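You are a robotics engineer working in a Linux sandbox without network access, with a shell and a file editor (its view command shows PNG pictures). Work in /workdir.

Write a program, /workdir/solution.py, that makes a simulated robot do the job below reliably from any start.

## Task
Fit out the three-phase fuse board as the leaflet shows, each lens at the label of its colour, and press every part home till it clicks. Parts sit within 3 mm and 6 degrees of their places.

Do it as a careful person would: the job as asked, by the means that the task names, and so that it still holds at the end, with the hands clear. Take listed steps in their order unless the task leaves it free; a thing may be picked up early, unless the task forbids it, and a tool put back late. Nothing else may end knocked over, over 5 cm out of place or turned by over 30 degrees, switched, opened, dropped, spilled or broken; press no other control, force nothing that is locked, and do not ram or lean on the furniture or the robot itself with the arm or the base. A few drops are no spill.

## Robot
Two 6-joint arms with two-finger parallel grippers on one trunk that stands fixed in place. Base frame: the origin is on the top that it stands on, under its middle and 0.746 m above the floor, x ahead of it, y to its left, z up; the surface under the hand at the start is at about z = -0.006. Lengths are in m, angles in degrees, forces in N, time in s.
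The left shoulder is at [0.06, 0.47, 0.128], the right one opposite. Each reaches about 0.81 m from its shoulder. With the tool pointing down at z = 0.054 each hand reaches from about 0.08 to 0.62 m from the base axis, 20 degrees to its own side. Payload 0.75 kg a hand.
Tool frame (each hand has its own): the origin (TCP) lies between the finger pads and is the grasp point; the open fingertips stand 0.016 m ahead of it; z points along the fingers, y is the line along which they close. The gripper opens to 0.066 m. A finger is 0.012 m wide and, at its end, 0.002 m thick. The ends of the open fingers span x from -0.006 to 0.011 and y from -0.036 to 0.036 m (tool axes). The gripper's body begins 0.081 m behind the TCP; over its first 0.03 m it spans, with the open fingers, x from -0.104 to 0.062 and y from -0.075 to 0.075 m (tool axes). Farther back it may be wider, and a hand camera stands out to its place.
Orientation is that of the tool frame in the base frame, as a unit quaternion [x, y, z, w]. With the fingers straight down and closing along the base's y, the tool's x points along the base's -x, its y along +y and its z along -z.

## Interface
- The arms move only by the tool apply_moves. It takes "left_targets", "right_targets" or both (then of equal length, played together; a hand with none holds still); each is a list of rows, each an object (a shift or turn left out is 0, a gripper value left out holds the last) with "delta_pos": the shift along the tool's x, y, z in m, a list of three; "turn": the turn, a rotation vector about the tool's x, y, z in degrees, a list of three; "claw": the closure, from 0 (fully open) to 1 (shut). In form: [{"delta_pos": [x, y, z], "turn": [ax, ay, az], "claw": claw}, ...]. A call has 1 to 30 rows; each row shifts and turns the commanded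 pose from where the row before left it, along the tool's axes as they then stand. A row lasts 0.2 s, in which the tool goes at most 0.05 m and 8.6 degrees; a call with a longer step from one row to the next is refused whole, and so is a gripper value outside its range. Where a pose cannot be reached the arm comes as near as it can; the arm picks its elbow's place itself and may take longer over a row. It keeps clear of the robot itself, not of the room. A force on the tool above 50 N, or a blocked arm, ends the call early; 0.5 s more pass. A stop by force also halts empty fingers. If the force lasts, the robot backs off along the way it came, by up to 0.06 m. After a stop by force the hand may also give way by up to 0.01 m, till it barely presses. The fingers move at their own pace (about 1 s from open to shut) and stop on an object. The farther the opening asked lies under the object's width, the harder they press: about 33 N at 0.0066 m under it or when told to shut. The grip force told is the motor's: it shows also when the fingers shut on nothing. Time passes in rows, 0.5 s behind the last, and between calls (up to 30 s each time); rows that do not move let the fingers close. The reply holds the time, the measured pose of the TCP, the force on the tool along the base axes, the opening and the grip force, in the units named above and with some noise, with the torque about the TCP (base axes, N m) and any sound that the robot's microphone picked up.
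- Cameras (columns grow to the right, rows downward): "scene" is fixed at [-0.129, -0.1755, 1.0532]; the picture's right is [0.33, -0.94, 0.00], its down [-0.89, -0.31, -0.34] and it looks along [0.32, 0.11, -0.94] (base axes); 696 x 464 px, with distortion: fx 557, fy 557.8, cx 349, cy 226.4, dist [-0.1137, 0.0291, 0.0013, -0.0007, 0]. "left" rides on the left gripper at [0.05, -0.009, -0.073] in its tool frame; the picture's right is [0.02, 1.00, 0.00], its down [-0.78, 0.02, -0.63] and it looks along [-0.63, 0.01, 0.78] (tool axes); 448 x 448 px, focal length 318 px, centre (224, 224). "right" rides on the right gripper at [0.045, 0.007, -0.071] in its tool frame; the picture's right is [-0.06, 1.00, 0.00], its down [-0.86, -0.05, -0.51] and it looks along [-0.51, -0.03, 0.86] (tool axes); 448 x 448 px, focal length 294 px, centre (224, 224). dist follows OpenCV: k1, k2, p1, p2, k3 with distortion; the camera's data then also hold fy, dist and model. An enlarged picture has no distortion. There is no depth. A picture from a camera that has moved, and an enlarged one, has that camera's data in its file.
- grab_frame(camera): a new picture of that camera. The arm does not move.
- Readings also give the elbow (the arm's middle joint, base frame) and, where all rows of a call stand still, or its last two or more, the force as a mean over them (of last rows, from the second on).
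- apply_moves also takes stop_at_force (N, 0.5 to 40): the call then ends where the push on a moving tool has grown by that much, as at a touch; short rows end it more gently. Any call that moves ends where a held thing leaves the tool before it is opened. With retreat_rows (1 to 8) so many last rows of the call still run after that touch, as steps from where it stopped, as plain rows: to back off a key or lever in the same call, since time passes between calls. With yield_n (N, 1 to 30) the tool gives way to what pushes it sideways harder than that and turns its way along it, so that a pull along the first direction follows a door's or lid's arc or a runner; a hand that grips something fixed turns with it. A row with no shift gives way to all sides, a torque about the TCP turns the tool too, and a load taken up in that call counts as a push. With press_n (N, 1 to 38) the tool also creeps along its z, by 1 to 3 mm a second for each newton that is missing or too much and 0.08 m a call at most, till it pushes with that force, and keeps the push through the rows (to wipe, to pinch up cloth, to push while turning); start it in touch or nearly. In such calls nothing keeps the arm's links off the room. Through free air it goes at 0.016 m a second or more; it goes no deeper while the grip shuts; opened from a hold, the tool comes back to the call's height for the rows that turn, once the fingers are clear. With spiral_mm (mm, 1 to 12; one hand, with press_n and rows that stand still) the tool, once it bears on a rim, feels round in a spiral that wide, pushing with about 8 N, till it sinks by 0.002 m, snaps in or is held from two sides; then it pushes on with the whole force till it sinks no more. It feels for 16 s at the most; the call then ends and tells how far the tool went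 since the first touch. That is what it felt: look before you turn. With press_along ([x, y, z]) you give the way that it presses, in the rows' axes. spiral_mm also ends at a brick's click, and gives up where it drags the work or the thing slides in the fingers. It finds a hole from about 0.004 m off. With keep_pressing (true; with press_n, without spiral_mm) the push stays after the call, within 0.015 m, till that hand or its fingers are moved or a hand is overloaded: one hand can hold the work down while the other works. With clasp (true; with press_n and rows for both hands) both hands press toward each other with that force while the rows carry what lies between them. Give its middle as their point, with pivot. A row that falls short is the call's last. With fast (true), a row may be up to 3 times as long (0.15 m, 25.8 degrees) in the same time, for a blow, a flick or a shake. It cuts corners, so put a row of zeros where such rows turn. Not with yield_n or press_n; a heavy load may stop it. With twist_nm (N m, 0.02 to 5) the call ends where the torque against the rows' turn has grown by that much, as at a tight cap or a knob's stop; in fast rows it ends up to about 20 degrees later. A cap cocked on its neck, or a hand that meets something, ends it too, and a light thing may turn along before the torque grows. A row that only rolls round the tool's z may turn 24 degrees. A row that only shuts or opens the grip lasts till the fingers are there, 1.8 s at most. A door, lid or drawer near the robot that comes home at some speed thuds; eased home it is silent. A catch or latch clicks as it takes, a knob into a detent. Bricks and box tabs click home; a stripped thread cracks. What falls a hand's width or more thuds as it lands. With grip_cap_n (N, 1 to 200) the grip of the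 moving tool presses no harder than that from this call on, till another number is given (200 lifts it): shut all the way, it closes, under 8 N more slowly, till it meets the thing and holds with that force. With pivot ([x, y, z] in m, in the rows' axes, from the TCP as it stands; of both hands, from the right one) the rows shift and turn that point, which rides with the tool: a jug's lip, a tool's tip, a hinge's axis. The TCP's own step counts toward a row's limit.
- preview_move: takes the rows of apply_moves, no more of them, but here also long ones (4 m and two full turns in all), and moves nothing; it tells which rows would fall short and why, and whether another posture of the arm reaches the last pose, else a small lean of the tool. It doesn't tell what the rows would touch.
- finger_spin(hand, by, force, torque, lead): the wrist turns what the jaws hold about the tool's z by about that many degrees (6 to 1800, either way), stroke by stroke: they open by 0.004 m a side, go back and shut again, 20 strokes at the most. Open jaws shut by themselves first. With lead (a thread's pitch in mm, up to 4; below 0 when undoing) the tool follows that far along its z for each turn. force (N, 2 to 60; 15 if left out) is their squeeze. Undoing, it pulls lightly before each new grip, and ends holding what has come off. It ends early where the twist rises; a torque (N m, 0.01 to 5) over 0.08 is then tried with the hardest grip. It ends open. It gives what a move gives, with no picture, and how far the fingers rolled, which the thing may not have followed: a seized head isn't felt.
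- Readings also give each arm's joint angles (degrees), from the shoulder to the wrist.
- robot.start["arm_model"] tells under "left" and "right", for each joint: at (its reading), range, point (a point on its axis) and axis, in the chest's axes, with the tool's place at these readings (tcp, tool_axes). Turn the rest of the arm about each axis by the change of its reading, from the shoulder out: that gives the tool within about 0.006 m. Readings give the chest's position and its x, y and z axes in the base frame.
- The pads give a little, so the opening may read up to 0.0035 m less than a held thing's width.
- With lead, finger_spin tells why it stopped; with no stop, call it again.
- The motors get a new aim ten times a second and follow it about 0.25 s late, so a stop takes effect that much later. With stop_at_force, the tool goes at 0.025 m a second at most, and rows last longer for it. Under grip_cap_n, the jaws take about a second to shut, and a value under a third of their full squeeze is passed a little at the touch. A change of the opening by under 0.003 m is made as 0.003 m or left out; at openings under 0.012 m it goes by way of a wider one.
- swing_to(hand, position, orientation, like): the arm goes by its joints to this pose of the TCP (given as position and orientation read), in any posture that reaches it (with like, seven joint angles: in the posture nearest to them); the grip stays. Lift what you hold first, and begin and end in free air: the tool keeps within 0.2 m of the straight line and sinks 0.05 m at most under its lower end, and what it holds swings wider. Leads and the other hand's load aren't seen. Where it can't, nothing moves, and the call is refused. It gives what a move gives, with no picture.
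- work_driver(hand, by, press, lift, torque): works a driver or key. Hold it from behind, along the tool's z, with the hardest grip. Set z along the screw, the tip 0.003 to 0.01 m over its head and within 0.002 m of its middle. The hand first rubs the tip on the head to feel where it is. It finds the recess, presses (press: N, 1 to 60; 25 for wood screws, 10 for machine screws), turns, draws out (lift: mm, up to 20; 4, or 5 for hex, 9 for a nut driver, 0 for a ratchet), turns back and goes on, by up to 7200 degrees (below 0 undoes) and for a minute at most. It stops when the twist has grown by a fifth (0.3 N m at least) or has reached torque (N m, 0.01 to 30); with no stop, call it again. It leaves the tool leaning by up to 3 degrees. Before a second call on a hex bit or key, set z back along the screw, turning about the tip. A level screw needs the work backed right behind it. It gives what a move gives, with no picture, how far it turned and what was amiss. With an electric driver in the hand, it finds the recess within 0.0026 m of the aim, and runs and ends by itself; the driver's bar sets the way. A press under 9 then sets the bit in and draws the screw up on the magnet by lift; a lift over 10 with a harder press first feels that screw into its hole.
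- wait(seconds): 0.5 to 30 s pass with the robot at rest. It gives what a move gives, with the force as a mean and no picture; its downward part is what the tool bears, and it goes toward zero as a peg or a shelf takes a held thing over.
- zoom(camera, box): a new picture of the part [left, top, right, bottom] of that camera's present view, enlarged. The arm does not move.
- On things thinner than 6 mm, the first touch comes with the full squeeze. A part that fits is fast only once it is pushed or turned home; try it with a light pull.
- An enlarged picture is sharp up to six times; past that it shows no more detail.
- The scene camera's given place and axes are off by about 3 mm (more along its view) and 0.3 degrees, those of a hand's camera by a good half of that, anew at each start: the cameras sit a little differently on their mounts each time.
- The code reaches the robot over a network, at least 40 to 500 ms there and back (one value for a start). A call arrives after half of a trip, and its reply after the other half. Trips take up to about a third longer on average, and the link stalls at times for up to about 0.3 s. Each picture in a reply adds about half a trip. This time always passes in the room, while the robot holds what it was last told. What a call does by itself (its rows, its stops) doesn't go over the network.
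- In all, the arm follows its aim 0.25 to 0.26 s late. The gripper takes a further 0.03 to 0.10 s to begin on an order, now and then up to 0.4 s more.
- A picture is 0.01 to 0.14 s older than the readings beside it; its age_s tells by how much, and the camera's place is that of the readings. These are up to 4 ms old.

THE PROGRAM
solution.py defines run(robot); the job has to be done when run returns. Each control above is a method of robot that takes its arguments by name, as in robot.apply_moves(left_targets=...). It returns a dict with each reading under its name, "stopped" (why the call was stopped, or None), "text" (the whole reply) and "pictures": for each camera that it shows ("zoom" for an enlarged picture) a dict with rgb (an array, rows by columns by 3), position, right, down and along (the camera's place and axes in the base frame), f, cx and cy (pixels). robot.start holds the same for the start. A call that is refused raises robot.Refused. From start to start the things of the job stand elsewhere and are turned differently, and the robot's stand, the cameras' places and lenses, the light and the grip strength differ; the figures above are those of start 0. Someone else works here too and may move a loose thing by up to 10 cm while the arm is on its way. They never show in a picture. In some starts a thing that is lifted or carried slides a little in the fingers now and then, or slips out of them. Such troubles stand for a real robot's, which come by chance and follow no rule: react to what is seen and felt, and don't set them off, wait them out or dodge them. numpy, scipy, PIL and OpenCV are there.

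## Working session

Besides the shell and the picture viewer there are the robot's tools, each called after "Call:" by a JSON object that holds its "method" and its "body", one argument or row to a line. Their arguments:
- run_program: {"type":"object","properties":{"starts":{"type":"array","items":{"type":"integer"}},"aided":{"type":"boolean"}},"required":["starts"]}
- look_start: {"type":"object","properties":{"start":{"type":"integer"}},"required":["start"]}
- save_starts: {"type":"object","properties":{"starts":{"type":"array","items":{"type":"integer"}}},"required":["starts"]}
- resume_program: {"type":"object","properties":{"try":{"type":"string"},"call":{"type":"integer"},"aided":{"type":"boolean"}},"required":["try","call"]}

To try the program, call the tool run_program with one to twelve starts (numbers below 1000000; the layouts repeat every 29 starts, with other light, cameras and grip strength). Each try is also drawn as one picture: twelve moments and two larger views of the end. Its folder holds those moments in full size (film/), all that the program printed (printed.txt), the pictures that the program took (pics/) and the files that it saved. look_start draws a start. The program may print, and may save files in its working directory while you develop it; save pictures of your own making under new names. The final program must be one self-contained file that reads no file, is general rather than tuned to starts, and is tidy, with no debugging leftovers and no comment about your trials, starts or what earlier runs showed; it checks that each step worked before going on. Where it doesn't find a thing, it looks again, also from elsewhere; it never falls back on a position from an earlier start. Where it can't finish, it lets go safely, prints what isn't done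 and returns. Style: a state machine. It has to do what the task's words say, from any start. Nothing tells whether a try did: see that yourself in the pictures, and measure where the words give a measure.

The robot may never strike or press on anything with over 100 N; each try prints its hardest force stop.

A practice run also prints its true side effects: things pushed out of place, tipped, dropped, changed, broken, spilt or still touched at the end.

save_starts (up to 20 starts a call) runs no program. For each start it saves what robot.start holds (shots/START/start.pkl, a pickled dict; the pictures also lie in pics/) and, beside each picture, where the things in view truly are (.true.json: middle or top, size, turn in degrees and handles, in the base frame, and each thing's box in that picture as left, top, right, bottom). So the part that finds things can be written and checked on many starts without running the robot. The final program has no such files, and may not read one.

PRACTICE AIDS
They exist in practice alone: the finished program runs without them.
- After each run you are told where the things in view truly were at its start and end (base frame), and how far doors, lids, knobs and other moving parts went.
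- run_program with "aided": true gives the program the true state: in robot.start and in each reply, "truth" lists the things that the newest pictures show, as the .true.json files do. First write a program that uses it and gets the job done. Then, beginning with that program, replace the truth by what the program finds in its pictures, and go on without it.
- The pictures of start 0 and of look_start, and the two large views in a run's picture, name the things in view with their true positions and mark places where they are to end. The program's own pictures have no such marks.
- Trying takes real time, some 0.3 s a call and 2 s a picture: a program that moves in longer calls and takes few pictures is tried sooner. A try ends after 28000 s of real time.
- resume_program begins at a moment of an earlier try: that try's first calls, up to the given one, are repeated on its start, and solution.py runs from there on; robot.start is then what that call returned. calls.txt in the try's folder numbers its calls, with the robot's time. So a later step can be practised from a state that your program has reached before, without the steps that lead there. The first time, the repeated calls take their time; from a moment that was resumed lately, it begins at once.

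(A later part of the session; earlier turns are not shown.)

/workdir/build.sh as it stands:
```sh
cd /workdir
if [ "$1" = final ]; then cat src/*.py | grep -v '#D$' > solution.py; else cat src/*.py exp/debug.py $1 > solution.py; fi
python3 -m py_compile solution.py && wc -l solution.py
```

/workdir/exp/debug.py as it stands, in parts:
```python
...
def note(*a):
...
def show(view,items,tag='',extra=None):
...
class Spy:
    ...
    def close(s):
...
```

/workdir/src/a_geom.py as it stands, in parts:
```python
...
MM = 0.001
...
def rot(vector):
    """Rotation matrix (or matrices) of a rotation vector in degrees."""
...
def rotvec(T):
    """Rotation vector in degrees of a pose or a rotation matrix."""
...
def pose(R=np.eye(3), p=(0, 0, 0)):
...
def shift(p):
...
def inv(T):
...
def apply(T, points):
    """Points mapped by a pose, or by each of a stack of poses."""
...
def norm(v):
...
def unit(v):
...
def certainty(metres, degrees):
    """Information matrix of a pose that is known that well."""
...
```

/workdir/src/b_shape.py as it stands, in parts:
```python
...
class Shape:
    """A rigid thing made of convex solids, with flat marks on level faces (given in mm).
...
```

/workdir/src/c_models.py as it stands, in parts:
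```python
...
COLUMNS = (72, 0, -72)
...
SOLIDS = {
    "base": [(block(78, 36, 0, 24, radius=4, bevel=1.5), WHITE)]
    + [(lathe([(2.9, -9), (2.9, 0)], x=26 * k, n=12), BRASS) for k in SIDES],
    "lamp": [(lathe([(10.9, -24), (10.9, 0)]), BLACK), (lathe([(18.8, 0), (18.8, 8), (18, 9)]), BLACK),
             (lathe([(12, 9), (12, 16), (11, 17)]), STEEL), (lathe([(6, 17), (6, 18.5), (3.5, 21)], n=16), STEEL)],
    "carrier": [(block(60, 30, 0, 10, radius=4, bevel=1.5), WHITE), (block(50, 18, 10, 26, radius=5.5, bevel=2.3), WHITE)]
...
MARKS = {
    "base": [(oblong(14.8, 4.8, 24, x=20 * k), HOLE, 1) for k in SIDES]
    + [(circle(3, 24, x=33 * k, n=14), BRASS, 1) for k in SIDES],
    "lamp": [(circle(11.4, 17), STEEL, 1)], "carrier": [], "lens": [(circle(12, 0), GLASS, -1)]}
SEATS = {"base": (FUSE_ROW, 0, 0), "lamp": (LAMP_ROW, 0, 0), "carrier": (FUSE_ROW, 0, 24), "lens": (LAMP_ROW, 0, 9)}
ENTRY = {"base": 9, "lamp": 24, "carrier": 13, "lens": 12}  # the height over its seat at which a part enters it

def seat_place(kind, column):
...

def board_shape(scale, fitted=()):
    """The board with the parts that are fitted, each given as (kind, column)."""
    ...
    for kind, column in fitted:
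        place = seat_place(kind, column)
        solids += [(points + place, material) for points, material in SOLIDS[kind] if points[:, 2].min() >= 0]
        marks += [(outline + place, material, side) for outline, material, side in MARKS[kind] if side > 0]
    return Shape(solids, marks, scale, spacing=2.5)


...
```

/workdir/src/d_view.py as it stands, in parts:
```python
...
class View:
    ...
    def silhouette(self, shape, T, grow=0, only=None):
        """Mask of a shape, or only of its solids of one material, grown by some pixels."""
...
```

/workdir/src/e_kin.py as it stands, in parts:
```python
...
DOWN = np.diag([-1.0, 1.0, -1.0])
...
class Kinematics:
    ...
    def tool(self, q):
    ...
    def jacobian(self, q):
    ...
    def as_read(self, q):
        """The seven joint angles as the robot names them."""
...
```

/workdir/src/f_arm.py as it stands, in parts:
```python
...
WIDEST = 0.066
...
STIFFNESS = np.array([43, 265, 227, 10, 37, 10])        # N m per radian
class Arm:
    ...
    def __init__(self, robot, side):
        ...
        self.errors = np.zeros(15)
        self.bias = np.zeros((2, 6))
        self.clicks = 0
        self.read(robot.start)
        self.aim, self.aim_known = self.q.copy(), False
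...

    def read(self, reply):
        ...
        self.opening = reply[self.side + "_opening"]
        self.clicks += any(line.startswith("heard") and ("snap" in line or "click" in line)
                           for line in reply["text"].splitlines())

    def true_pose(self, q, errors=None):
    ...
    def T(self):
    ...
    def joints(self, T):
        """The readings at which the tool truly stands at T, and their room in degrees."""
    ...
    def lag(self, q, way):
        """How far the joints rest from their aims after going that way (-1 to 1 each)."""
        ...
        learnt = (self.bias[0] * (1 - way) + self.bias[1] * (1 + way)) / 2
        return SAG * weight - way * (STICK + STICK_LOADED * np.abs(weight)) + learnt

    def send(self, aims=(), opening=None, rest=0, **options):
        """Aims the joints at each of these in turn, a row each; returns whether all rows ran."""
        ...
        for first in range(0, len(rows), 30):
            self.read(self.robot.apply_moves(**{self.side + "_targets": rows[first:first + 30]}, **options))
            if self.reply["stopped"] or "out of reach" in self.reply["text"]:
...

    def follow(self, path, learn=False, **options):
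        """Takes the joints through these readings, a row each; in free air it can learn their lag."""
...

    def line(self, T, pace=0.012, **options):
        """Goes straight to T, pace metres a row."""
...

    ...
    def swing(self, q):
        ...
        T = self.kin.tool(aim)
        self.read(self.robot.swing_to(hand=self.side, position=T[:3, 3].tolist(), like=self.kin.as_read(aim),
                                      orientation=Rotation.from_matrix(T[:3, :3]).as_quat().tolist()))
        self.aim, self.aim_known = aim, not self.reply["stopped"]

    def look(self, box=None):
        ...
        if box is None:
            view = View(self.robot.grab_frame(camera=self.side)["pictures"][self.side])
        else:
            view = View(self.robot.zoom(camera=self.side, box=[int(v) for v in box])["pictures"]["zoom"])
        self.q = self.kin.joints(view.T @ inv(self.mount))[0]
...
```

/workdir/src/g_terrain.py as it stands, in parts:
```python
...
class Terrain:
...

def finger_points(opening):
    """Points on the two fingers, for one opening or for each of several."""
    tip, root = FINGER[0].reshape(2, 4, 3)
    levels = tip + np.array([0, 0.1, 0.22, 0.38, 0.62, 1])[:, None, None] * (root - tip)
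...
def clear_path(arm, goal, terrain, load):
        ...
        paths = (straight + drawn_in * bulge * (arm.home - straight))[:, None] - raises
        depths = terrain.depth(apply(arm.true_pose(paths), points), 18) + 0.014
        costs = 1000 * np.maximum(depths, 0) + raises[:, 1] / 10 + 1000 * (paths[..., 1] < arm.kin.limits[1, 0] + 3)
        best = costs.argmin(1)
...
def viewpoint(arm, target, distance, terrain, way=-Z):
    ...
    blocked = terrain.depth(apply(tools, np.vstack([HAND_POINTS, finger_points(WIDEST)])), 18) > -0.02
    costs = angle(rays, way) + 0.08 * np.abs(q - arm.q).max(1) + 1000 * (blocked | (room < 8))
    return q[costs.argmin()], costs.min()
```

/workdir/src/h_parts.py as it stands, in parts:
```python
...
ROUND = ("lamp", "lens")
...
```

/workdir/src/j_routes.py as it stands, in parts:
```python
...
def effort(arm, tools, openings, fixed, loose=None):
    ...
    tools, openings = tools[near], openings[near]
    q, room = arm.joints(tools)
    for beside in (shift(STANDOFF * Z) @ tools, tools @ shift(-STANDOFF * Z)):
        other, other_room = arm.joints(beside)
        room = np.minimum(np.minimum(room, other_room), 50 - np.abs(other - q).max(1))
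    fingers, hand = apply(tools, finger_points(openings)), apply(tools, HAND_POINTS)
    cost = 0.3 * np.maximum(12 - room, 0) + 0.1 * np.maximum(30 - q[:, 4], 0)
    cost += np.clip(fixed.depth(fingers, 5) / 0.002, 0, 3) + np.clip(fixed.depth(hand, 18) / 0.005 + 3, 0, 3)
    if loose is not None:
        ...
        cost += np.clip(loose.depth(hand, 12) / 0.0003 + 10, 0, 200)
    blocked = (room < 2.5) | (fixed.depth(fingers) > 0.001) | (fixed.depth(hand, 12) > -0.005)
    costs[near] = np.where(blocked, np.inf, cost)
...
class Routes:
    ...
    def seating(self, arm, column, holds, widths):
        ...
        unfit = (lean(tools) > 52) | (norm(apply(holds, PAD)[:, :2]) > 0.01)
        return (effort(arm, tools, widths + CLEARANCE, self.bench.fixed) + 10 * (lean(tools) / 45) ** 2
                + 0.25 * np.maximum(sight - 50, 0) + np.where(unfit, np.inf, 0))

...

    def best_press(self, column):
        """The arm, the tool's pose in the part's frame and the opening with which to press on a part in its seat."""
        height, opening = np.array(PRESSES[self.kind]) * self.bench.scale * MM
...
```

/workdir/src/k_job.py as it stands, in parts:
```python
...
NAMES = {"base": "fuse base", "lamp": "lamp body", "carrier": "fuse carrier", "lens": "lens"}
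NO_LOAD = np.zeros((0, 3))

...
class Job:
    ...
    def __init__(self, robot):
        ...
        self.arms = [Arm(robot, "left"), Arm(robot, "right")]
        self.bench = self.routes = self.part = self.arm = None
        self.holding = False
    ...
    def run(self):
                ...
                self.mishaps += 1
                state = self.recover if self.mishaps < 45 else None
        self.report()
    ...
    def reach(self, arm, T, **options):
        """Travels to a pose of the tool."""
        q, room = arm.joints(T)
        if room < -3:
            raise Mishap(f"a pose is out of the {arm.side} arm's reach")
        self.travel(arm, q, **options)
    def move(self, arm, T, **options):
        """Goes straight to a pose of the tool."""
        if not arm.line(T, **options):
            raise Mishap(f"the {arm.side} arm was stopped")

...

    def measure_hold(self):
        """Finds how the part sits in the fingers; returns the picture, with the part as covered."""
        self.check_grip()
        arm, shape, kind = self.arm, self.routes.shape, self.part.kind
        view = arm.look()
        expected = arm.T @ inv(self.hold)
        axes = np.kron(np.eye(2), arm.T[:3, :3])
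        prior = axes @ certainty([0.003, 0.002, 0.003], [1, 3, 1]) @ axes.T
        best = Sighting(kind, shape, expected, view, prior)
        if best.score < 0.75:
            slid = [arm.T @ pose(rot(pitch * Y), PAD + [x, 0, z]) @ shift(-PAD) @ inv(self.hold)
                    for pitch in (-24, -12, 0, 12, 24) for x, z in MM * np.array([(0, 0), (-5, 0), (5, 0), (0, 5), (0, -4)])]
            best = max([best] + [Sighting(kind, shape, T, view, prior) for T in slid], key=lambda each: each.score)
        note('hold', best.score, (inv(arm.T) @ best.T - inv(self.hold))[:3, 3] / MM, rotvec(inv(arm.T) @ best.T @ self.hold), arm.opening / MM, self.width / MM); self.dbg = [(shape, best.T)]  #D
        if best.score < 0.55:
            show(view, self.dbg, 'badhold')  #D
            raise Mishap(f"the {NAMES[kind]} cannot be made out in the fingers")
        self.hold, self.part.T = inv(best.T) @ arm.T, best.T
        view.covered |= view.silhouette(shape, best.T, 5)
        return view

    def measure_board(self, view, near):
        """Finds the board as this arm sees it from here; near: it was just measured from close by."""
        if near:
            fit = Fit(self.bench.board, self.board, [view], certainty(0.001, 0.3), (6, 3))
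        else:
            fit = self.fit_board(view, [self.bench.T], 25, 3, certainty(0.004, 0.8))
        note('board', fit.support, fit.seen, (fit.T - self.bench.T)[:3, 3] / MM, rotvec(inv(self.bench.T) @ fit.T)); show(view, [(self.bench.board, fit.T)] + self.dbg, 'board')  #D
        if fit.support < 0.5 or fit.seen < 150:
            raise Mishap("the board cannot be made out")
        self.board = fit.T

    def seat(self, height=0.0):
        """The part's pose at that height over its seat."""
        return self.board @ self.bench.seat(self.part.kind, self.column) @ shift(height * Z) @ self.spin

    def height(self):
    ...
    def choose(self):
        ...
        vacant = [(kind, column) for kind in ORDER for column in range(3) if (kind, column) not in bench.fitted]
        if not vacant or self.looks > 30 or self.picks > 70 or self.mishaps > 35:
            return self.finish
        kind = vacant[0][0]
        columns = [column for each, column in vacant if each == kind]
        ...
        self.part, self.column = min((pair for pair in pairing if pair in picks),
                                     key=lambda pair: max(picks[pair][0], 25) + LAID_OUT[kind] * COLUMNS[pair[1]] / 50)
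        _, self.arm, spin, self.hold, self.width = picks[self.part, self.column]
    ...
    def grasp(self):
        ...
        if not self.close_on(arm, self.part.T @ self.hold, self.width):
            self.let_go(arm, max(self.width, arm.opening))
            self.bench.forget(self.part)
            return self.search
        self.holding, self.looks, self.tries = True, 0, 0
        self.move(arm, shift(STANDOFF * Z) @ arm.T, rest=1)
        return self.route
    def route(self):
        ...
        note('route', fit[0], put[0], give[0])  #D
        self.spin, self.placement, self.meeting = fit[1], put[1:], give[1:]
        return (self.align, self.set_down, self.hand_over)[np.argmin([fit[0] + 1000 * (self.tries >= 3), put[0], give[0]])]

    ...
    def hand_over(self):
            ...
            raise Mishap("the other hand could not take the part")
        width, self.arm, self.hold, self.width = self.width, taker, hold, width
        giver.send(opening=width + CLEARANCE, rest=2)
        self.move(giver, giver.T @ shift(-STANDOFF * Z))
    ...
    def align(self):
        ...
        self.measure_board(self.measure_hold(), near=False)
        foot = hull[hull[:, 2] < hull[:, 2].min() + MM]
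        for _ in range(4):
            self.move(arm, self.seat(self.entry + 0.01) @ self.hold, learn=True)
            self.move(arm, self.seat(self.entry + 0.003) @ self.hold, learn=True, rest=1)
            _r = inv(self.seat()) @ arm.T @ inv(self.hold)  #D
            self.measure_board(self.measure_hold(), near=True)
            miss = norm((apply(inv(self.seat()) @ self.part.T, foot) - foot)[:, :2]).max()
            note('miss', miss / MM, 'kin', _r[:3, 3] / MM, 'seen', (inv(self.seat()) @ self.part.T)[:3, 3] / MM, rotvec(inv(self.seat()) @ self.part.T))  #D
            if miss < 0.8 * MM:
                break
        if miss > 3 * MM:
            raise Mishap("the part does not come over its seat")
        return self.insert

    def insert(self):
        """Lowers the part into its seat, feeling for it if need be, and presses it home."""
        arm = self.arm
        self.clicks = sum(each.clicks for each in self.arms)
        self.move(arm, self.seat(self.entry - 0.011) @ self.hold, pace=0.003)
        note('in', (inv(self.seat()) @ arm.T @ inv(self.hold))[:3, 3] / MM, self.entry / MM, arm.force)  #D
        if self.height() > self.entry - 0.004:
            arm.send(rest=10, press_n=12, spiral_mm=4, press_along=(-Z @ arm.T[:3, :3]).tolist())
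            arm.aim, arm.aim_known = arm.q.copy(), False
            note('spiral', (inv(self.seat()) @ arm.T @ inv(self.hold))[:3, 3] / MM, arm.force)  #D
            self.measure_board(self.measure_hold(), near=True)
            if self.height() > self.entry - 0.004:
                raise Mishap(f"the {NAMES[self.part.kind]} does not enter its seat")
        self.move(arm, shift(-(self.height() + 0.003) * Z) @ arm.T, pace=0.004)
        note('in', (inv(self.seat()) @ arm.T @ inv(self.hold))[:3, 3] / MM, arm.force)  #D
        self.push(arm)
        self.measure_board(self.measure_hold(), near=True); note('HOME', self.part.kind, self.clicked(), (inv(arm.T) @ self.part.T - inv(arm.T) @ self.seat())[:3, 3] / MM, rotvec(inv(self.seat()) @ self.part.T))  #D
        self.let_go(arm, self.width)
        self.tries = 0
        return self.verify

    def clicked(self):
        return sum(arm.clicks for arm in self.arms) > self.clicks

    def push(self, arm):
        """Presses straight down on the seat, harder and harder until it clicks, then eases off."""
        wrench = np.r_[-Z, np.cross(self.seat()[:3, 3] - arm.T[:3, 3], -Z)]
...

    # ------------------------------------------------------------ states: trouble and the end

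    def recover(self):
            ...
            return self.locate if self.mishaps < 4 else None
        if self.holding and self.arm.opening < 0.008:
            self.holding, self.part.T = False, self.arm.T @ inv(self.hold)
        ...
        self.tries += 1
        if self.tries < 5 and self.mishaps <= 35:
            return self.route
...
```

View /workdir/tmp/m.png

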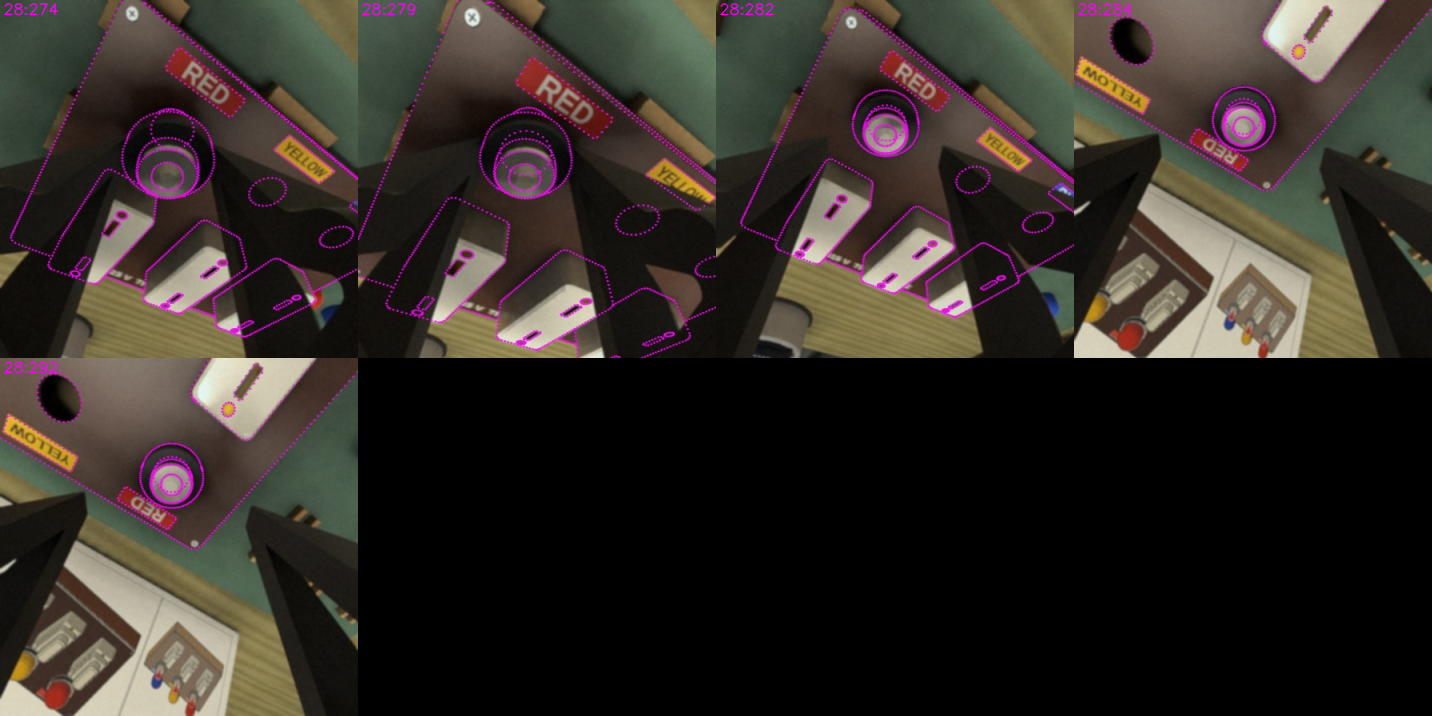

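```bash
cd /workdir
python3 - <<'EOF'
def edit(p,*pairs):
    s=open(p).read()
    for a,b in pairs:
        assert s.count(a)==1,(p,a,s.count(a))
        s=s.replace(a,b)
    open(p,'w').write(s)
def cut(p,a,b,new):
    s=open(p).read(); i=s.index(a); j=s.index(b,i) if b else len(s); open(p,'w').write(s[:i]+new+s[j:])
import inspect
open('ed.py','w').write('''def edit(p,*pairs):
    p='/workdir/src/'+p; s=open(p).read()
    for a,b in pairs:
        assert s.count(a)==1,(p,a,s.count(a))
        s=s.replace(a,b)
    open(p,'w').write(s)
def cut(p,a,b,new):
    p='/workdir/src/'+p; s=open(p).read(); i=s.index(a); j=s.index(b,i) if b else len(s); open(p,'w').write(s[:i]+new+s[j:])
''')
from ed import *
edit('f_arm.py',
('''        self.bias = np.zeros((2, 6))
        self.clicks = 0
''','''        self.bias, self.drift = np.zeros((2, 6)), np.zeros(6)
        self.latched, self.failures = 0, []
'''),
('''        self.clicks += any(line.startswith("heard") and ("snap" in line or "click" in line)
                           for line in reply["text"].splitlines())
''','''
    def call(self, control, **arguments):
        """Calls the robot, and counts the parts that are heard to click home or to pop loose."""
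        reply = getattr(self.robot, control)(**arguments)
        sounds = " ".join(line for line in reply["text"].splitlines() if line.startswith("heard"))
        self.latched += sounds.count("snap") + sounds.count("click") - sounds.count("pop")
        return reply
'''),
('self.robot.apply_moves(**{','self.call("apply_moves", **{'),
('''self.robot.swing_to(hand=self.side, position=T[:3, 3].tolist(), like=self.kin.as_read(aim),
                                      orientation''','''self.call("swing_to", hand=self.side, position=T[:3, 3].tolist(), like=self.kin.as_read(aim),
                            orientation'''),
('self.robot.grab_frame(camera','self.call("grab_frame", camera'),
('self.robot.zoom(camera','self.call("zoom", camera'),
("np.abs(weight)) + learnt","np.abs(weight)) + learnt + self.drift"),
)
cut('f_arm.py','    def follow(','    def line(','''    def follow(self, path, learn=False, strain=0, **options):
        """Takes the joints through these readings, a row each; in free air it can learn their lag.

        strain is added to the aims, to make the tool push.
        """
        path = np.asarray(path)
        ahead = path[np.minimum(np.arange(len(path)) + 1, len(path) - 1)]
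        way = np.tanh((ahead - np.vstack([self.q, self.q, path])[:len(path)]) / 0.06)
        self.drift = self.drift * 0.88 ** len(path)
        start = [self.q - self.lag(self.q, way[0])] if len(path) > 1 else np.zeros((0, 6))
        done = self.send(np.vstack([start, path - self.lag(path, way)]) + strain, **options)
        if done and learn:
            miss = np.clip(self.q - path[-1], -0.5, 0.5)
            self.bias = np.clip(self.bias + 0.12 * miss * np.clip([-way[-1], way[-1]], 0, 1), -0.5, 0.5)
            self.drift = self.drift + 0.7 * miss * np.abs(way[-1])
        return done

    def strain(self, force, point):
        """By how much the aims must lead the joints for the tool to push with that force at a point."""
        wrench = np.r_[force, np.cross(point - self.T[:3, 3], force)]
        return np.degrees(self.kin.jacobian(self.q).T @ wrench / STIFFNESS)

''')
edit('g_terrain.py',
('''

def finger_points(''','''# Balls round the hand (x, y, z, radius) that have to keep clear of the robot's feet.
HAND_BALLS = MM * np.array([(0, 36, 10, 13), (0, -36, 10, 13), (15, 68, -104, 31), (15, -68, -104, 31),
                            (-66, 0, -113, 53), (8, 0, -167, 33)])


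def body_gap(arm, q):
    """How far the hand keeps from its arm's foot and from the mast's."""
    balls = apply(arm.kin.tool(q), HAND_BALLS[:, :3])
    posts = ((arm.kin.shoulder[:2], 0.017, 0.117), (arm.kin.shoulder[:2], 0.094, 0.064), (0, 0.068, 0.047))
    return np.min([np.hypot(norm(balls[..., :2] - place), np.maximum(balls[..., 2] - top, 0)) - radius - HAND_BALLS[:, 3]
                   for place, top, radius in posts], (0, -1))


def finger_points('''),
('''        depths = terrain.depth(apply(arm.true_pose(paths), points), 18) + 0.014
''','''        depths = np.maximum(terrain.depth(apply(arm.true_pose(paths), points), 18), -body_gap(arm, paths)) + 0.014
'''),
("(blocked | (room < 8))","(blocked | (room < 8) | (body_gap(arm, q) < 0.02))"))
edit('j_routes.py',
('''    q, room = arm.joints(tools)
    for beside in''','''    q, room = arm.joints(tools)
    gap = body_gap(arm, q)
    for beside in'''),
('''np.abs(other - q).max(1))
''','''np.abs(other - q).max(1))
        gap = np.minimum(gap, body_gap(arm, other))
'''),
('''0.1 * np.maximum(30 - q[:, 4], 0)
''','''0.1 * np.maximum(30 - q[:, 4], 0) + np.maximum(1 - gap / 0.025, 0) ** 2 * 12
    for failure in arm.failures:
        cost += 8 * np.exp(-(norm(tools[:, :3, 3] - failure[:3, 3]) / 0.03) ** 2 - (norm(rotvec(inv(failure) @ tools)) / 30) ** 2)
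'''),
("(room < 2.5) |","(room < 2.5) | (gap < -0.015) |"),
('''        return (effort(arm, tools, widths + CLEARANCE, self.bench.fixed) + 10 * (lean(tools) / 45) ** 2
''','''        endways = holds[:, 0, 1] ** 2
        return (effort(arm, tools, widths + CLEARANCE, self.bench.fixed) + 10 * (lean(tools) / 45) ** 2 + 4 * endways
'''))
s=open('src/j_routes.py').read(); i=s.index('\n    def best_press(')
s=s[:i]+'''

def best_press(bench, arms, kind, column):
    """The arm, the tool's pose in the part's frame and the opening with which to press on a part in its seat."""
    height, opening = np.array(PRESSES[kind]) * bench.scale * MM
    holds = np.array([pose(rot(yaw * Z) @ rot(pitch * Y) @ DOWN, (height + 4.75 * MM * np.sin(np.radians(abs(pitch)))) * Z)
                      for yaw in range(0, 360, 15) for pitch in range(-50, 51, 10)]) @ shift(-PAD - 4 * MM * Z)
    tools = bench.T @ bench.seat(kind, column) @ shift(0.013 * Z) @ holds
    costs = np.array([effort(arm, tools, opening, bench.fixed) + 10 * (lean(tools) / 45) ** 2 for arm in arms])
    arm, hold = np.unravel_index(costs.argmin(), costs.shape)
    return arms[arm], holds[hold], opening
'''
open('src/j_routes.py','w').write(s)
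edit('c_models.py',('"lens": 12}','"lens": 8}'),
('''def board_shape(''','''def showing(kind, place=0):
    """The solids and marks of a part that still show once it is fitted."""
    return ([(points + place, material) for points, material in SOLIDS[kind] if points[:, 2].min() >= 0],
            [(outline + place, material, side) for outline, material, side in MARKS[kind] if side > 0])


def board_shape('''))
cut('c_models.py','        place = seat_place(kind, column)\n','    return Shape(solids, marks','''        more_solids, more_marks = showing(kind, seat_place(kind, column))
        solids, marks = solids + more_solids, marks + more_marks
''')
cut('k_job.py','    def measure_hold(','    def measure_board(','''    def measure_hold(self):
        """Finds how the part sits in the fingers; returns the picture, with the part as covered.

        Between the pads it can only have shifted along them and turned about the line on which they close.
        """
        self.check_grip()
        arm, shape, kind = self.arm, self.routes.shape, self.part.kind
        view = arm.look()
        pads, axes = arm.T @ shift(PAD), np.kron(np.eye(2), arm.T[:3, :3])
        slide = shift(-PAD) @ inv(self.hold) @ self.planned_hold @ shift(PAD)

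        def sighting(spread, pitch=0, x=0, z=0):
            further = pose(rot((rotvec(slide)[1] + pitch) * Y), slide[:3, 3] * [1, 0, 1] + [x * MM, 0, z * MM])
            wobble = 2 if kind in ROUND else 0.6
            prior = certainty(np.array([spread, 0.3, spread]) * MM, [wobble, spread, wobble])
            return Sighting(kind, shape, pads @ further @ shift(-PAD) @ inv(self.planned_hold), view, axes @ prior @ axes.T)

        best = sighting(2.5 if self.hold is self.planned_hold else 0.6)
        if best.score < 0.85:
            slid = max((sighting(3, pitch, x, z) for pitch in (-24, -12, 0, 12, 24)
                        for x, z in ((0, 0), (-5, 0), (5, 0), (0, 5), (0, -4))), key=lambda each: each.score)
            best = slid if slid.score > best.score + 0.08 else best
        note('hold', best.score, (shift(-PAD) @ inv(arm.T) @ best.T @ self.planned_hold @ shift(PAD))[:3, 3] / MM, rotvec(inv(arm.T) @ best.T @ self.planned_hold), (arm.opening - self.width) / MM); self.dbg = [(shape, best.T)]  #D
        if best.score < 0.55:
            show(view, self.dbg, 'badhold')  #D
            raise Mishap(f"the {NAMES[kind]} cannot be made out in the fingers")
        if self.hold is self.planned_hold: show(view, self.dbg, 'hold')  #D
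        self.hold, self.part.T = inv(best.T) @ arm.T, best.T
        view.covered |= view.silhouette(shape, best.T, 5)
        return view

''')
cut('k_job.py','        foot = hull[','    # ------------------------------------------------------------ states: trouble','''        foot = hull[hull[:, 2] < hull[:, 2].min() + MM]
        for _ in range(3):
            self.move(arm, self.seat(self.entry + 0.011) @ self.hold, learn=True)
            self.move(arm, self.seat(self.entry + 0.008) @ self.hold, learn=True)
            self.move(arm, self.seat(self.entry + 0.006) @ self.hold, learn=True)
            _r = inv(self.seat()) @ arm.T @ inv(self.hold)  #D
            self.measure_board(self.measure_hold(), near=True)
            miss = norm((apply(inv(self.seat()) @ self.part.T, foot) - foot)[:, :2]).max()
            note('miss', miss / MM, 'kin', _r[:3, 3] / MM, 'seen', (inv(self.seat()) @ self.part.T)[:3, 3] / MM, rotvec(inv(self.seat()) @ self.part.T))  #D
            if miss < 2 * MM:
                return self.insert
        raise Mishap(f"the {NAMES[self.part.kind]} does not come over its seat")

    def insert(self):
        """Lowers the part into its seat, feeling for it a little to the sides if need be, and presses it home."""
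        arm = self.arm
        ahead = unit(np.cross(arm.T[:3, 1], Z))
        for along, across in ((0, 0), (1.5, 0), (-1.5, 0), (0, 1.2), (0, -1.2), (3, 0), (-3, 0))[:1 + 2 * self.tries]:
            aside = shift((along * ahead + across * np.cross(Z, ahead)) * MM)
            for height in (0.004, 0.002):
                self.move(arm, aside @ self.seat(self.entry + height) @ self.hold, learn=True)
            note('peck', along, across, (inv(aside @ self.seat()) @ arm.T @ inv(self.hold))[:3, 3] / MM, self.entry / MM)  #D
            if self.push(aside, self.entry - 0.003):
                self.let_go(arm, self.width)
                self.tries = 0
                return self.verify
            self.move(arm, self.seat(self.entry + 0.009) @ self.hold, learn=True)
            self.move(arm, self.seat(self.entry + 0.006) @ self.hold, learn=True)
            self.measure_board(self.measure_hold(), near=True)
        raise Mishap(f"the {NAMES[self.part.kind]} does not enter its seat")

    def latched(self):
        return sum(arm.latched for arm in self.arms)

    def push(self, aside, rim):
        """Goes down in small steps, pressing harder where the part resists, until it clicks; then eases off.

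        Returns False, without having pressed hard, if the part stops above the height rim.
        """
        arm, latched, force, stuck = self.arm, self.latched(), 0, False
        for _ in range(25):
            before = self.height()
            if before < rim - 0.002:
                aside = shift((arm.T @ inv(self.hold) - self.seat(before))[:3, 3] * [0.7, 0.7, 0])
            step = 0.0015 if stuck else 0.003 if before > rim else np.clip(before + 0.001, 0.003, 0.007)
            strain = arm.strain(-force * Z, self.seat()[:3, 3])
            if not arm.line(aside @ self.seat(before - step) @ self.hold, strain=strain):
                return self.height() < rim
            note('push', force, arm.force, (inv(self.seat()) @ arm.T @ inv(self.hold))[:3, 3] / MM, rotvec(inv(self.seat()) @ arm.T @ inv(self.hold)))  #D
            stuck = before - self.height() < 0.0012
            if self.latched() > latched or arm.force[2] > 41 or force > 55:
                break
            if self.height() > rim:
                if stuck and force >= 8:
                    return False
                force += 4 * stuck
            elif stuck or self.height() < 0.002:
                force += np.clip(0.7 * (43 - arm.force[2]), 3, 11)
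        arm.send([arm.aim - strain * share * max(1 - 6 / max(force, 1), 0) for share in (0.5, 1)])
        return True

    def verify(self):
        """Checks in a picture that the part sits in its seat, and that it has clicked and stayed fast."""
        bench, part = self.bench, self.part
        shape = Shape(*showing(part.kind), bench.scale)
        part.T = self.seat()
        view = self.arm.look()
        fingers, view.covered = view.covered, view.covered | view.silhouette(shape, self.seat(), 8)
        self.dbg = [(shape, self.seat())]  #D
        self.measure_board(view, near=False)
        view.covered = fingers
        sighting = Sighting(part.kind, shape, self.seat(), view, certainty(0.001, 1))
        offset = (inv(self.seat()) @ sighting.T)[:3, 3]
        clicked = self.latched() > len(bench.fitted)
        note('verify', part.kind, clicked, sighting.score, offset / MM)  #D
        if sighting.score > (0.3 if clicked else 0.55) and norm(offset[:2]) < 0.004:
            if clicked:
                bench.parts.remove(part)
                bench.fitted.append((part.kind, self.column))
                bench.rebuild()
                return self.choose
            if self.tries < 3:
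                return self.press
        bench.forget(part)
        return self.search

    def press_on(self, kind, column):
        """Presses on a part in its seat from above, with the fingertips."""
        self.arm, self.hold, opening = best_press(self.bench, self.arms, kind, column)
        arm, self.place, self.board = self.arm, self.bench.seat(kind, column), self.bench.T
        self.reach(arm, self.seat(0.04) @ self.hold, opening=WIDEST)
        view = arm.look()
        view.covered |= view.silhouette(self.bench.shapes[kind], self.seat(), 15)
        self.measure_board(view, near=False)
        self.move(arm, self.seat(0.025) @ self.hold, opening=opening, learn=True, rest=3)
        self.move(arm, self.seat(0.014) @ self.hold, learn=True)
        self.move(arm, self.seat(0.011) @ self.hold, learn=True)
        self.push(np.eye(4), np.inf)
        self.move(arm, self.seat(0.04) @ self.hold)
        arm.send(opening=WIDEST, rest=2)

    def press(self):
        """Presses home a part that sits in its seat but is not fast."""
        self.tries += 1
        self.press_on(self.part.kind, self.column)
        return self.verify

    def secure(self):
        """Presses on the fitted parts again, the latest first, after one was heard to pop loose."""
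        self.mishaps += 5
        fitted = self.bench.fitted
        for kind, column in fitted[::-1]:
            if self.latched() < len(fitted) and (CARRIES.get(kind), column) not in fitted:
                self.press_on(kind, column)
        return self.choose

''')
edit('k_job.py',
('NO_LOAD =','CARRIES = {"base": "carrier", "lamp": "lens"}\nNO_LOAD ='),
('''        return self.board @ self.bench.seat(self.part.kind, self.column) @ shift(height * Z) @ self.spin
''','''        return self.board @ self.place @ shift(height * Z)
'''),
('''        self.spin, self.placement, self.meeting = fit[1], put[1:], give[1:]
''','''        self.place, self.placement, self.meeting = self.bench.seat(self.part.kind, self.column) @ fit[1], put[1:], give[1:]
'''),
('''        if not vacant or self.looks > 30 or self.picks > 70 or self.mishaps > 35:
            return self.finish
''','''        if self.looks > 20 or self.picks > 60 or self.mishaps > 20:
            return self.finish
        if self.latched() < len(bench.fitted):
            return self.secure
        if not vacant:
            return self.finish
'''),
("self.mishaps <= 35","self.mishaps <= 20"),("self.mishaps < 45","self.mishaps < 30"),
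('''key=lambda pair: max(picks[pair][0], 25) + LAID_OUT[kind] * COLUMNS[pair[1]] / 50)''',
'''key=lambda pair: (pair[0] is not self.part, max(picks[pair][0], 25), LAID_OUT[kind] * COLUMNS[pair[1]]))'''),
('''        self.holding, self.looks, self.tries = True, 0, 0
''','''        self.holding, self.planned_hold, self.looks, self.tries = True, self.hold, 0, 0
'''),
('''self.hold, self.width = self.width, taker, hold, width
''','''self.width = self.width, taker, width
        self.hold = self.planned_hold = hold
'''),
('''        q, room = arm.joints(T)
        if room < -3:''','''        q, room = arm.joints(T)
        self.attempt = arm, T
        if room < -3:'''),
('''        if not arm.line(T, **options):
''','''        self.attempt = arm, T
        if not arm.line(T, **options):
'''),
('''        if self.holding and self.arm.opening < 0.008:''','''        if self.attempt:
            self.attempt[0].failures.append(self.attempt[1])
        if self.holding and self.arm.opening < 0.008:'''),
("self.bench = self.routes = self.part = self.arm = None","self.bench = self.routes = self.part = self.arm = self.attempt = None"),
('''            self.let_go(arm, max(self.width, arm.opening))
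''','''            arm.failures.append(arm.T)
            self.let_go(arm, max(self.width, arm.opening))
'''),
)
edit('j_routes.py',("failure[:3, 3]) / 0.03)","failure[:3, 3]) / 0.07)"))
EOF
bash build.sh; python3 exp/t_plan.py 28 | head -3
```

```text
1925 solution.py
start 28 [ 0.32 -0.05  0.05]
   base 22 c 0 3.7 pick l y(0,12)p10 l24 > seat 0.5
   base 0 c 1 0.6 pick l y(0,12)p10 l10 > seat 0.5
```

Call:
{"method": "run_program", "body": {
  "starts": [0,14,28,4,9,16],
  "aided": true
}}

```text
start 0: the program ran to its end; ended at 934 s after 488 calls; force stops 0; side effects: none; picture: runs/014_start0/film.png
truly, at the start (base frame, m): porcelain fuse base middle [0.27, 0.265, 0.016], turned 151.0 degrees; porcelain fuse base middle [0.383, 0.148, 0.023], turned -89.0 degrees; porcelain fuse base middle [0.384, 0.083, 0.023], turned -89.0 degrees; panel lamp body middle [0.441, -0.256, 0.027], turned 14.0 degrees; panel lamp body middle [0.448, -0.457, 0.027], turned 22.0 degrees; panel lamp body middle [0.196, -0.313, 0.016], turned -99.0 degrees; porcelain fuse carrier middle [0.16, -0.086, 0.009], turned 117.0 degrees; porcelain fuse carrier middle [0.269, 0.113, 0.02], turned 91.0 degrees; porcelain fuse carrier middle [0.276, 0.078, 0.026], turned -89.0 degrees; lamp lens middle [0.243, -0.378, 0.018], turned 43.0 degrees; lamp lens middle [0.254, -0.489, 0.006], turned -155.0 degrees; lamp lens middle [0.283, -0.316, 0.018], turned 94.0 degrees; three-phase fuse board middle [0.337, -0.104, 0.027], turned -89.0 degrees; fuse board kit board middle [0.337, -0.104, 0.012], turned -89.0 degrees; yellow link lead middle [0.297, -0.647, -0.001]; fuse board leaflet middle [0.584, -0.158, 0.123], turned -88.0 degrees
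truly, at the end (base frame, m): porcelain fuse base middle [0.308, -0.035, 0.055], turned 92.0 degrees; porcelain fuse base middle [0.311, -0.173, 0.055], turned 91.0 degrees; porcelain fuse base middle [0.31, -0.104, 0.055], turned 91.0 degrees; panel lamp body middle [0.385, -0.034, 0.046], turned 16.0 degrees; panel lamp body middle [0.386, -0.103, 0.046], turned 174.0 degrees; panel lamp body middle [0.387, -0.171, 0.046], turned 52.0 degrees; porcelain fuse carrier middle [0.311, -0.173, 0.077], turned 91.0 degrees; porcelain fuse carrier middle [0.31, -0.104, 0.077], turned -89.0 degrees; porcelain fuse carrier middle [0.308, -0.035, 0.077], turned 92.0 degrees; lamp lens middle [0.385, -0.034, 0.068], turned 44.0 degrees; lamp lens middle [0.386, -0.103, 0.068], turned -107.0 degrees; lamp lens middle [0.387, -0.171, 0.068], turned 97.0 degrees; yellow link plug middle [0.192, 0.443, -0.001], turned 68.0 degrees; yellow link lead middle [0.251, 0.388, -0.003]; yellow link plug middle [0.179, 0.384, -0.001], turned 87.0 degrees; yellow link plug middle [0.237, -0.645, -0.001], turned 81.0 degrees

start 14: the program ran to its end; ended at 749 s after 532 calls; force stops 2, the hardest at 50 N; side effects: none; picture: runs/014_start14/film.png
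truly, at the start (base frame, m): porcelain fuse base middle [0.282, 0.343, 0.012], turned -107.0 degrees; porcelain fuse base middle [0.553, 0.235, 0.015], turned 3.0 degrees; porcelain fuse base middle [0.415, 0.155, 0.027], turned 129.0 degrees; panel lamp body middle [0.445, -0.292, 0.031], turned -74.0 degrees; panel lamp body middle [0.096, -0.194, 0.014], turned -75.0 degrees; panel lamp body middle [0.427, -0.408, 0.031], turned 67.0 degrees; porcelain fuse carrier middle [0.194, -0.043, 0.018], turned -130.0 degrees; porcelain fuse carrier middle [0.476, 0.333, 0.016], turned 42.0 degrees; porcelain fuse carrier middle [0.324, 0.086, 0.024], turned -111.0 degrees; lamp lens middle [0.247, -0.317, 0.021], turned 118.0 degrees; lamp lens middle [0.203, -0.346, 0.021], turned 154.0 degrees; lamp lens middle [0.303, -0.256, 0.021], turned 123.0 degrees; three-phase fuse board middle [0.356, -0.071, 0.031], turned -94.0 degrees; fuse board kit board middle [0.356, -0.071, 0.016], turned -94.0 degrees; fuse board leaflet middle [0.611, -0.056, 0.131], turned -96.0 degrees; yellow link lead middle [0.331, 0.416, 0.001]
truly, at the end (base frame, m): porcelain fuse base middle [0.327, -0.069, 0.06], turned -94.0 degrees; porcelain fuse base middle [0.322, -0.141, 0.06], turned -94.0 degrees; porcelain fuse base middle [0.332, 0.002, 0.06], turned 86.0 degrees; panel lamp body middle [0.407, -0.075, 0.051], turned -79.0 degrees; panel lamp body middle [0.412, -0.004, 0.051], turned -50.0 degrees; panel lamp body middle [0.402, -0.147, 0.051], turned -147.0 degrees; porcelain fuse carrier middle [0.327, -0.069, 0.083], turned 86.0 degrees; porcelain fuse carrier middle [0.332, 0.002, 0.083], turned -94.0 degrees; porcelain fuse carrier middle [0.322, -0.141, 0.083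], turned 86.0 degrees; lamp lens middle [0.412, -0.004, 0.074], turned 67.0 degrees; lamp lens middle [0.407, -0.075, 0.074], turned 153.0 degrees; lamp lens middle [0.402, -0.147, 0.074], turned 109.0 degrees; yellow link plug middle [0.186, -0.544, 0.001], turned 82.0 degrees; yellow link lead middle [0.331, 0.416, 0.001]; yellow link lead middle [0.26, -0.574, 0.0]; yellow link plug middle [0.205, -0.634, 0.001], turned 123.0 degrees

start 28: the program ran to its end; ended at 1485 s after 997 calls; force stops 0; side effects: none; picture: runs/014_start28/film.png
truly, at the start (base frame, m): porcelain fuse base middle [0.432, 0.297, 0.017], turned -39.0 degrees; porcelain fuse base middle [0.389, 0.191, 0.025], turned 85.0 degrees; porcelain fuse base middle [0.4, 0.122, 0.025], turned 82.0 degrees; panel lamp body middle [0.351, -0.221, 0.031], turned 109.0 degrees; panel lamp body middle [0.196, -0.053, 0.029], turned -56.0 degrees; panel lamp body middle [0.312, -0.305, 0.03], turned 104.0 degrees; porcelain fuse carrier middle [0.28, 0.35, 0.011], turned 31.0 degrees; porcelain fuse carrier middle [0.188, 0.3, 0.011], turned 139.0 degrees; porcelain fuse carrier middle [0.278, 0.137, 0.028], turned -95.0 degrees; lamp lens middle [0.263, -0.211, 0.02], turned 40.0 degrees; lamp lens middle [0.179, -0.445, 0.009], turned 136.0 degrees; lamp lens middle [0.245, -0.284, 0.02], turned 13.0 degrees; three-phase fuse board middle [0.317, -0.047, 0.029], turned -95.0 degrees; fuse board kit board middle [0.317, -0.047, 0.015], turned -95.0 degrees; fuse board leaflet middle [0.573, -0.04, 0.13], turned -99.0 degrees; yellow link plug middle [0.293, 0.43, 0.002], turned 145.0 degrees
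truly, at the end (base frame, m): porcelain fuse base middle [0.291, -0.045, 0.056], turned -95.0 degrees; porcelain fuse base middle [0.297, 0.022, 0.056], turned 85.0 degrees; porcelain fuse base middle [0.285, -0.111, 0.056], turned -95.0 degrees; panel lamp body middle [0.365, -0.051, 0.048], turned 105.0 degrees; panel lamp body middle [0.37, 0.015, 0.048], turned -177.0 degrees; panel lamp body middle [0.359, -0.118, 0.048], turned -58.0 degrees; porcelain fuse carrier middle [0.285, -0.111, 0.077], turned 85.0 degrees; porcelain fuse carrier middle [0.119, 0.151, 0.011], turned 120.0 degrees; porcelain fuse carrier middle [0.278, 0.137, 0.028], turned -95.0 degrees; lamp lens middle [0.263, -0.211, 0.02], turned 40.0 degrees; lamp lens middle [0.179, -0.445, 0.009], turned 137.0 degrees; lamp lens middle [0.245, -0.284, 0.02], turned 13.0 degrees; yellow link plug middle [0.207, 0.48, 0.002], turned 115.0 degrees; yellow link plug middle [0.293, 0.43, 0.002], turned 145.0 degrees; yellow link plug middle [0.178, -0.522, 0.002], turned 26.0 degrees; yellow link lead middle [0.3, 0.509, -0.001]

start 4: the program ran to its end; ended at 760 s after 477 calls; force stops 0; side effects: none; picture: runs/014_start4/film.png
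truly, at the start (base frame, m): porcelain fuse base middle [0.222, 0.338, 0.009], turned 104.0 degrees; porcelain fuse base middle [0.373, 0.251, 0.023], turned 148.0 degrees; porcelain fuse base middle [0.393, 0.14, 0.023], turned 164.0 degrees; panel lamp body middle [0.437, -0.197, 0.027], turned 14.0 degrees; panel lamp body middle [0.483, -0.271, 0.027], turned -147.0 degrees; panel lamp body middle [0.387, -0.327, 0.027], turned -61.0 degrees; porcelain fuse carrier middle [0.232, 0.274, 0.02], turned 135.0 degrees; porcelain fuse carrier middle [0.505, 0.254, 0.008], turned -119.0 degrees; porcelain fuse carrier middle [0.289, 0.136, 0.026], turned 6.0 degrees; lamp lens middle [0.254, -0.327, 0.017], turned 87.0 degrees; lamp lens middle [0.259, -0.475, 0.005], turned 38.0 degrees; lamp lens middle [0.329, -0.231, 0.017], turned 91.0 degrees; three-phase fuse board middle [0.354, -0.049, 0.026], turned -88.0 degrees; fuse board kit board middle [0.354, -0.049, 0.012], turned -88.0 degrees; fuse board leaflet middle [0.615, -0.044, 0.13], turned -87.0 degrees; yellow link plug middle [0.222, 0.453, -0.002], turned 100.0 degrees
truly, at the end (base frame, m): porcelain fuse base middle [0.324, 0.019, 0.055], turned 92.0 degrees; porcelain fuse base middle [0.326, -0.051, 0.055], turned -87.0 degrees; porcelain fuse base middle [0.329, -0.121, 0.055], turned -88.0 degrees; panel lamp body middle [0.404, -0.048, 0.046], turned 14.0 degrees; panel lamp body middle [0.406, -0.118, 0.046], turned -24.0 degrees; panel lamp body middle [0.401, 0.022, 0.046], turned -150.0 degrees; porcelain fuse carrier middle [0.329, -0.121, 0.077], turned 92.0 degrees; porcelain fuse carrier middle [0.326, -0.051, 0.077], turned 93.0 degrees; porcelain fuse carrier middle [0.323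, 0.019, 0.077], turned -88.0 degrees; lamp lens middle [0.401, 0.022, 0.068], turned -132.0 degrees; lamp lens middle [0.404, -0.048, 0.068], turned 130.0 degrees; lamp lens middle [0.406, -0.118, 0.068], turned -148.0 degrees; yellow link plug middle [0.222, 0.453, -0.002], turned 100.0 degrees; yellow link lead middle [0.274, 0.493, -0.005]; yellow link plug middle [0.198, 0.457, -0.002], turned 124.0 degrees; yellow link plug middle [0.292, -0.571, -0.002], turned 132.0 degrees

start 9: the program ran to its end; ended at 1405 s after 707 calls; force stops 1, the hardest at 50 N; side effects: none; picture: runs/014_start9/film.png
truly, at the start (base frame, m): porcelain fuse base middle [0.345, 0.479, 0.027], turned 111.0 degrees; porcelain fuse base middle [0.457, 0.424, 0.026], turned 28.0 degrees; porcelain fuse base middle [0.417, 0.301, 0.029], turned -147.0 degrees; panel lamp body middle [0.4, -0.072, 0.035], turned 98.0 degrees; panel lamp body middle [0.319, -0.199, 0.033], turned -92.0 degrees; panel lamp body middle [0.456, -0.23, 0.033], turned 73.0 degrees; porcelain fuse carrier middle [0.417, 0.526, 0.014], turned -39.0 degrees; porcelain fuse carrier middle [0.348, 0.357, 0.026], turned 155.0 degrees; porcelain fuse carrier middle [0.292, 0.307, 0.032], turned -90.0 degrees; lamp lens middle [0.194, -0.153, 0.012], turned 121.0 degrees; lamp lens middle [0.24, -0.226, 0.023], turned -71.0 degrees; lamp lens middle [0.307, -0.069, 0.023], turned 59.0 degrees; yellow link lead middle [0.341, -0.399, 0.002]; yellow link plug middle [0.275, -0.355, 0.004], turned 113.0 degrees; yellow link lead middle [0.255, 0.609, 0.002]; three-phase fuse board middle [0.349, 0.118, 0.033], turned -90.0 degrees
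truly, at the end (base frame, m): porcelain fuse base middle [0.322, 0.187, 0.062], turned 89.0 degrees; porcelain fuse base middle [0.322, 0.117, 0.062], turned -91.0 degrees; porcelain fuse base middle [0.321, 0.047, 0.062], turned 89.0 degrees; panel lamp body middle [0.4, 0.187, 0.053], turned -38.0 degrees; panel lamp body middle [0.399, 0.046, 0.053], turned 14.0 degrees; panel lamp body middle [0.4, 0.116, 0.053], turned -77.0 degrees; porcelain fuse carrier middle [0.321, 0.047, 0.084], turned -91.0 degrees; porcelain fuse carrier middle [0.323, 0.187, 0.085], turned 89.0 degrees; porcelain fuse carrier middle [0.322, 0.117, 0.084], turned -91.0 degrees; lamp lens middle [0.194, -0.153, 0.012], turned 121.0 degrees; lamp lens middle [0.4, 0.116, 0.075], turned -71.0 degrees; lamp lens middle [0.399, 0.046, 0.075], turned 151.0 degrees; yellow link plug middle [0.264, -0.456, 0.004], turned 99.0 degrees; yellow link plug middle [0.275, -0.355, 0.004], turned 113.0 degrees; yellow link lead middle [0.341, -0.399, 0.002]; yellow link lead middle [0.255, 0.609, 0.002]

start 16: the program ran to its end; ended at 1165 s after 814 calls; force stops 0; side effects: none; picture: runs/014_start16/film.png
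truly, at the start (base frame, m): porcelain fuse base middle [0.503, 0.106, 0.01], turned 143.0 degrees; porcelain fuse base middle [0.182, 0.075, 0.01], turned -131.0 degrees; porcelain fuse base middle [0.401, -0.008, 0.021], turned -75.0 degrees; panel lamp body middle [0.297, -0.308, 0.028], turned -176.0 degrees; panel lamp body middle [0.381, -0.514, 0.028], turned 120.0 degrees; panel lamp body middle [0.085, -0.275, 0.012], turned 136.0 degrees; porcelain fuse carrier middle [0.376, 0.212, 0.016], turned 114.0 degrees; porcelain fuse carrier middle [0.466, 0.223, 0.01], turned 84.0 degrees; porcelain fuse carrier middle [0.283, 0.025, 0.027], turned 168.0 degrees; lamp lens middle [0.258, -0.368, 0.019], turned -79.0 degrees; lamp lens middle [0.212, -0.528, 0.008], turned -131.0 degrees; lamp lens middle [0.232, -0.436, 0.019], turned 119.0 degrees; fuse board leaflet middle [0.561, -0.23, 0.119], turned -94.0 degrees; three-phase fuse board middle [0.324, -0.158, 0.028], turned -95.0 degrees; fuse board kit board middle [0.324, -0.158, 0.014], turned -95.0 degrees; yellow link plug middle [0.289, 0.325, 0.001], turned 113.0 degrees
truly, at the end (base frame, m): porcelain fuse base middle [0.299, -0.156, 0.055], turned -95.0 degrees; porcelain fuse base middle [0.293, -0.222, 0.055], turned 85.0 degrees; porcelain fuse base middle [0.304, -0.09, 0.055], turned 85.0 degrees; panel lamp body middle [0.378, -0.095, 0.047], turned 125.0 degrees; panel lamp body middle [0.372, -0.162, 0.047], turned 114.0 degrees; porcelain fuse carrier middle [0.299, -0.156, 0.077], turned 85.0 degrees; porcelain fuse carrier middle [0.304, -0.09, 0.077], turned 85.0 degrees; porcelain fuse carrier middle [0.293, -0.222, 0.076], turned 85.0 degrees; lamp lens middle [0.378,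 -0.095, 0.068], turned -86.0 degrees; yellow link plug middle [0.261, 0.434, 0.001], turned 67.0 degrees; yellow link lead middle [0.346, 0.387, -0.002]; yellow link plug middle [0.289, 0.325, 0.001], turned 113.0 degrees; yellow link lead middle [0.215, -0.649, -0.002]; yellow link plug middle [0.176, -0.683, 0.001], turned 80.0 degrees; yellow link plug middle [0.121, -0.66, 0.001], turned 96.0 degrees; three-phase fuse board middle [0.324, -0.158, 0.028], turned -95.0 degrees
```

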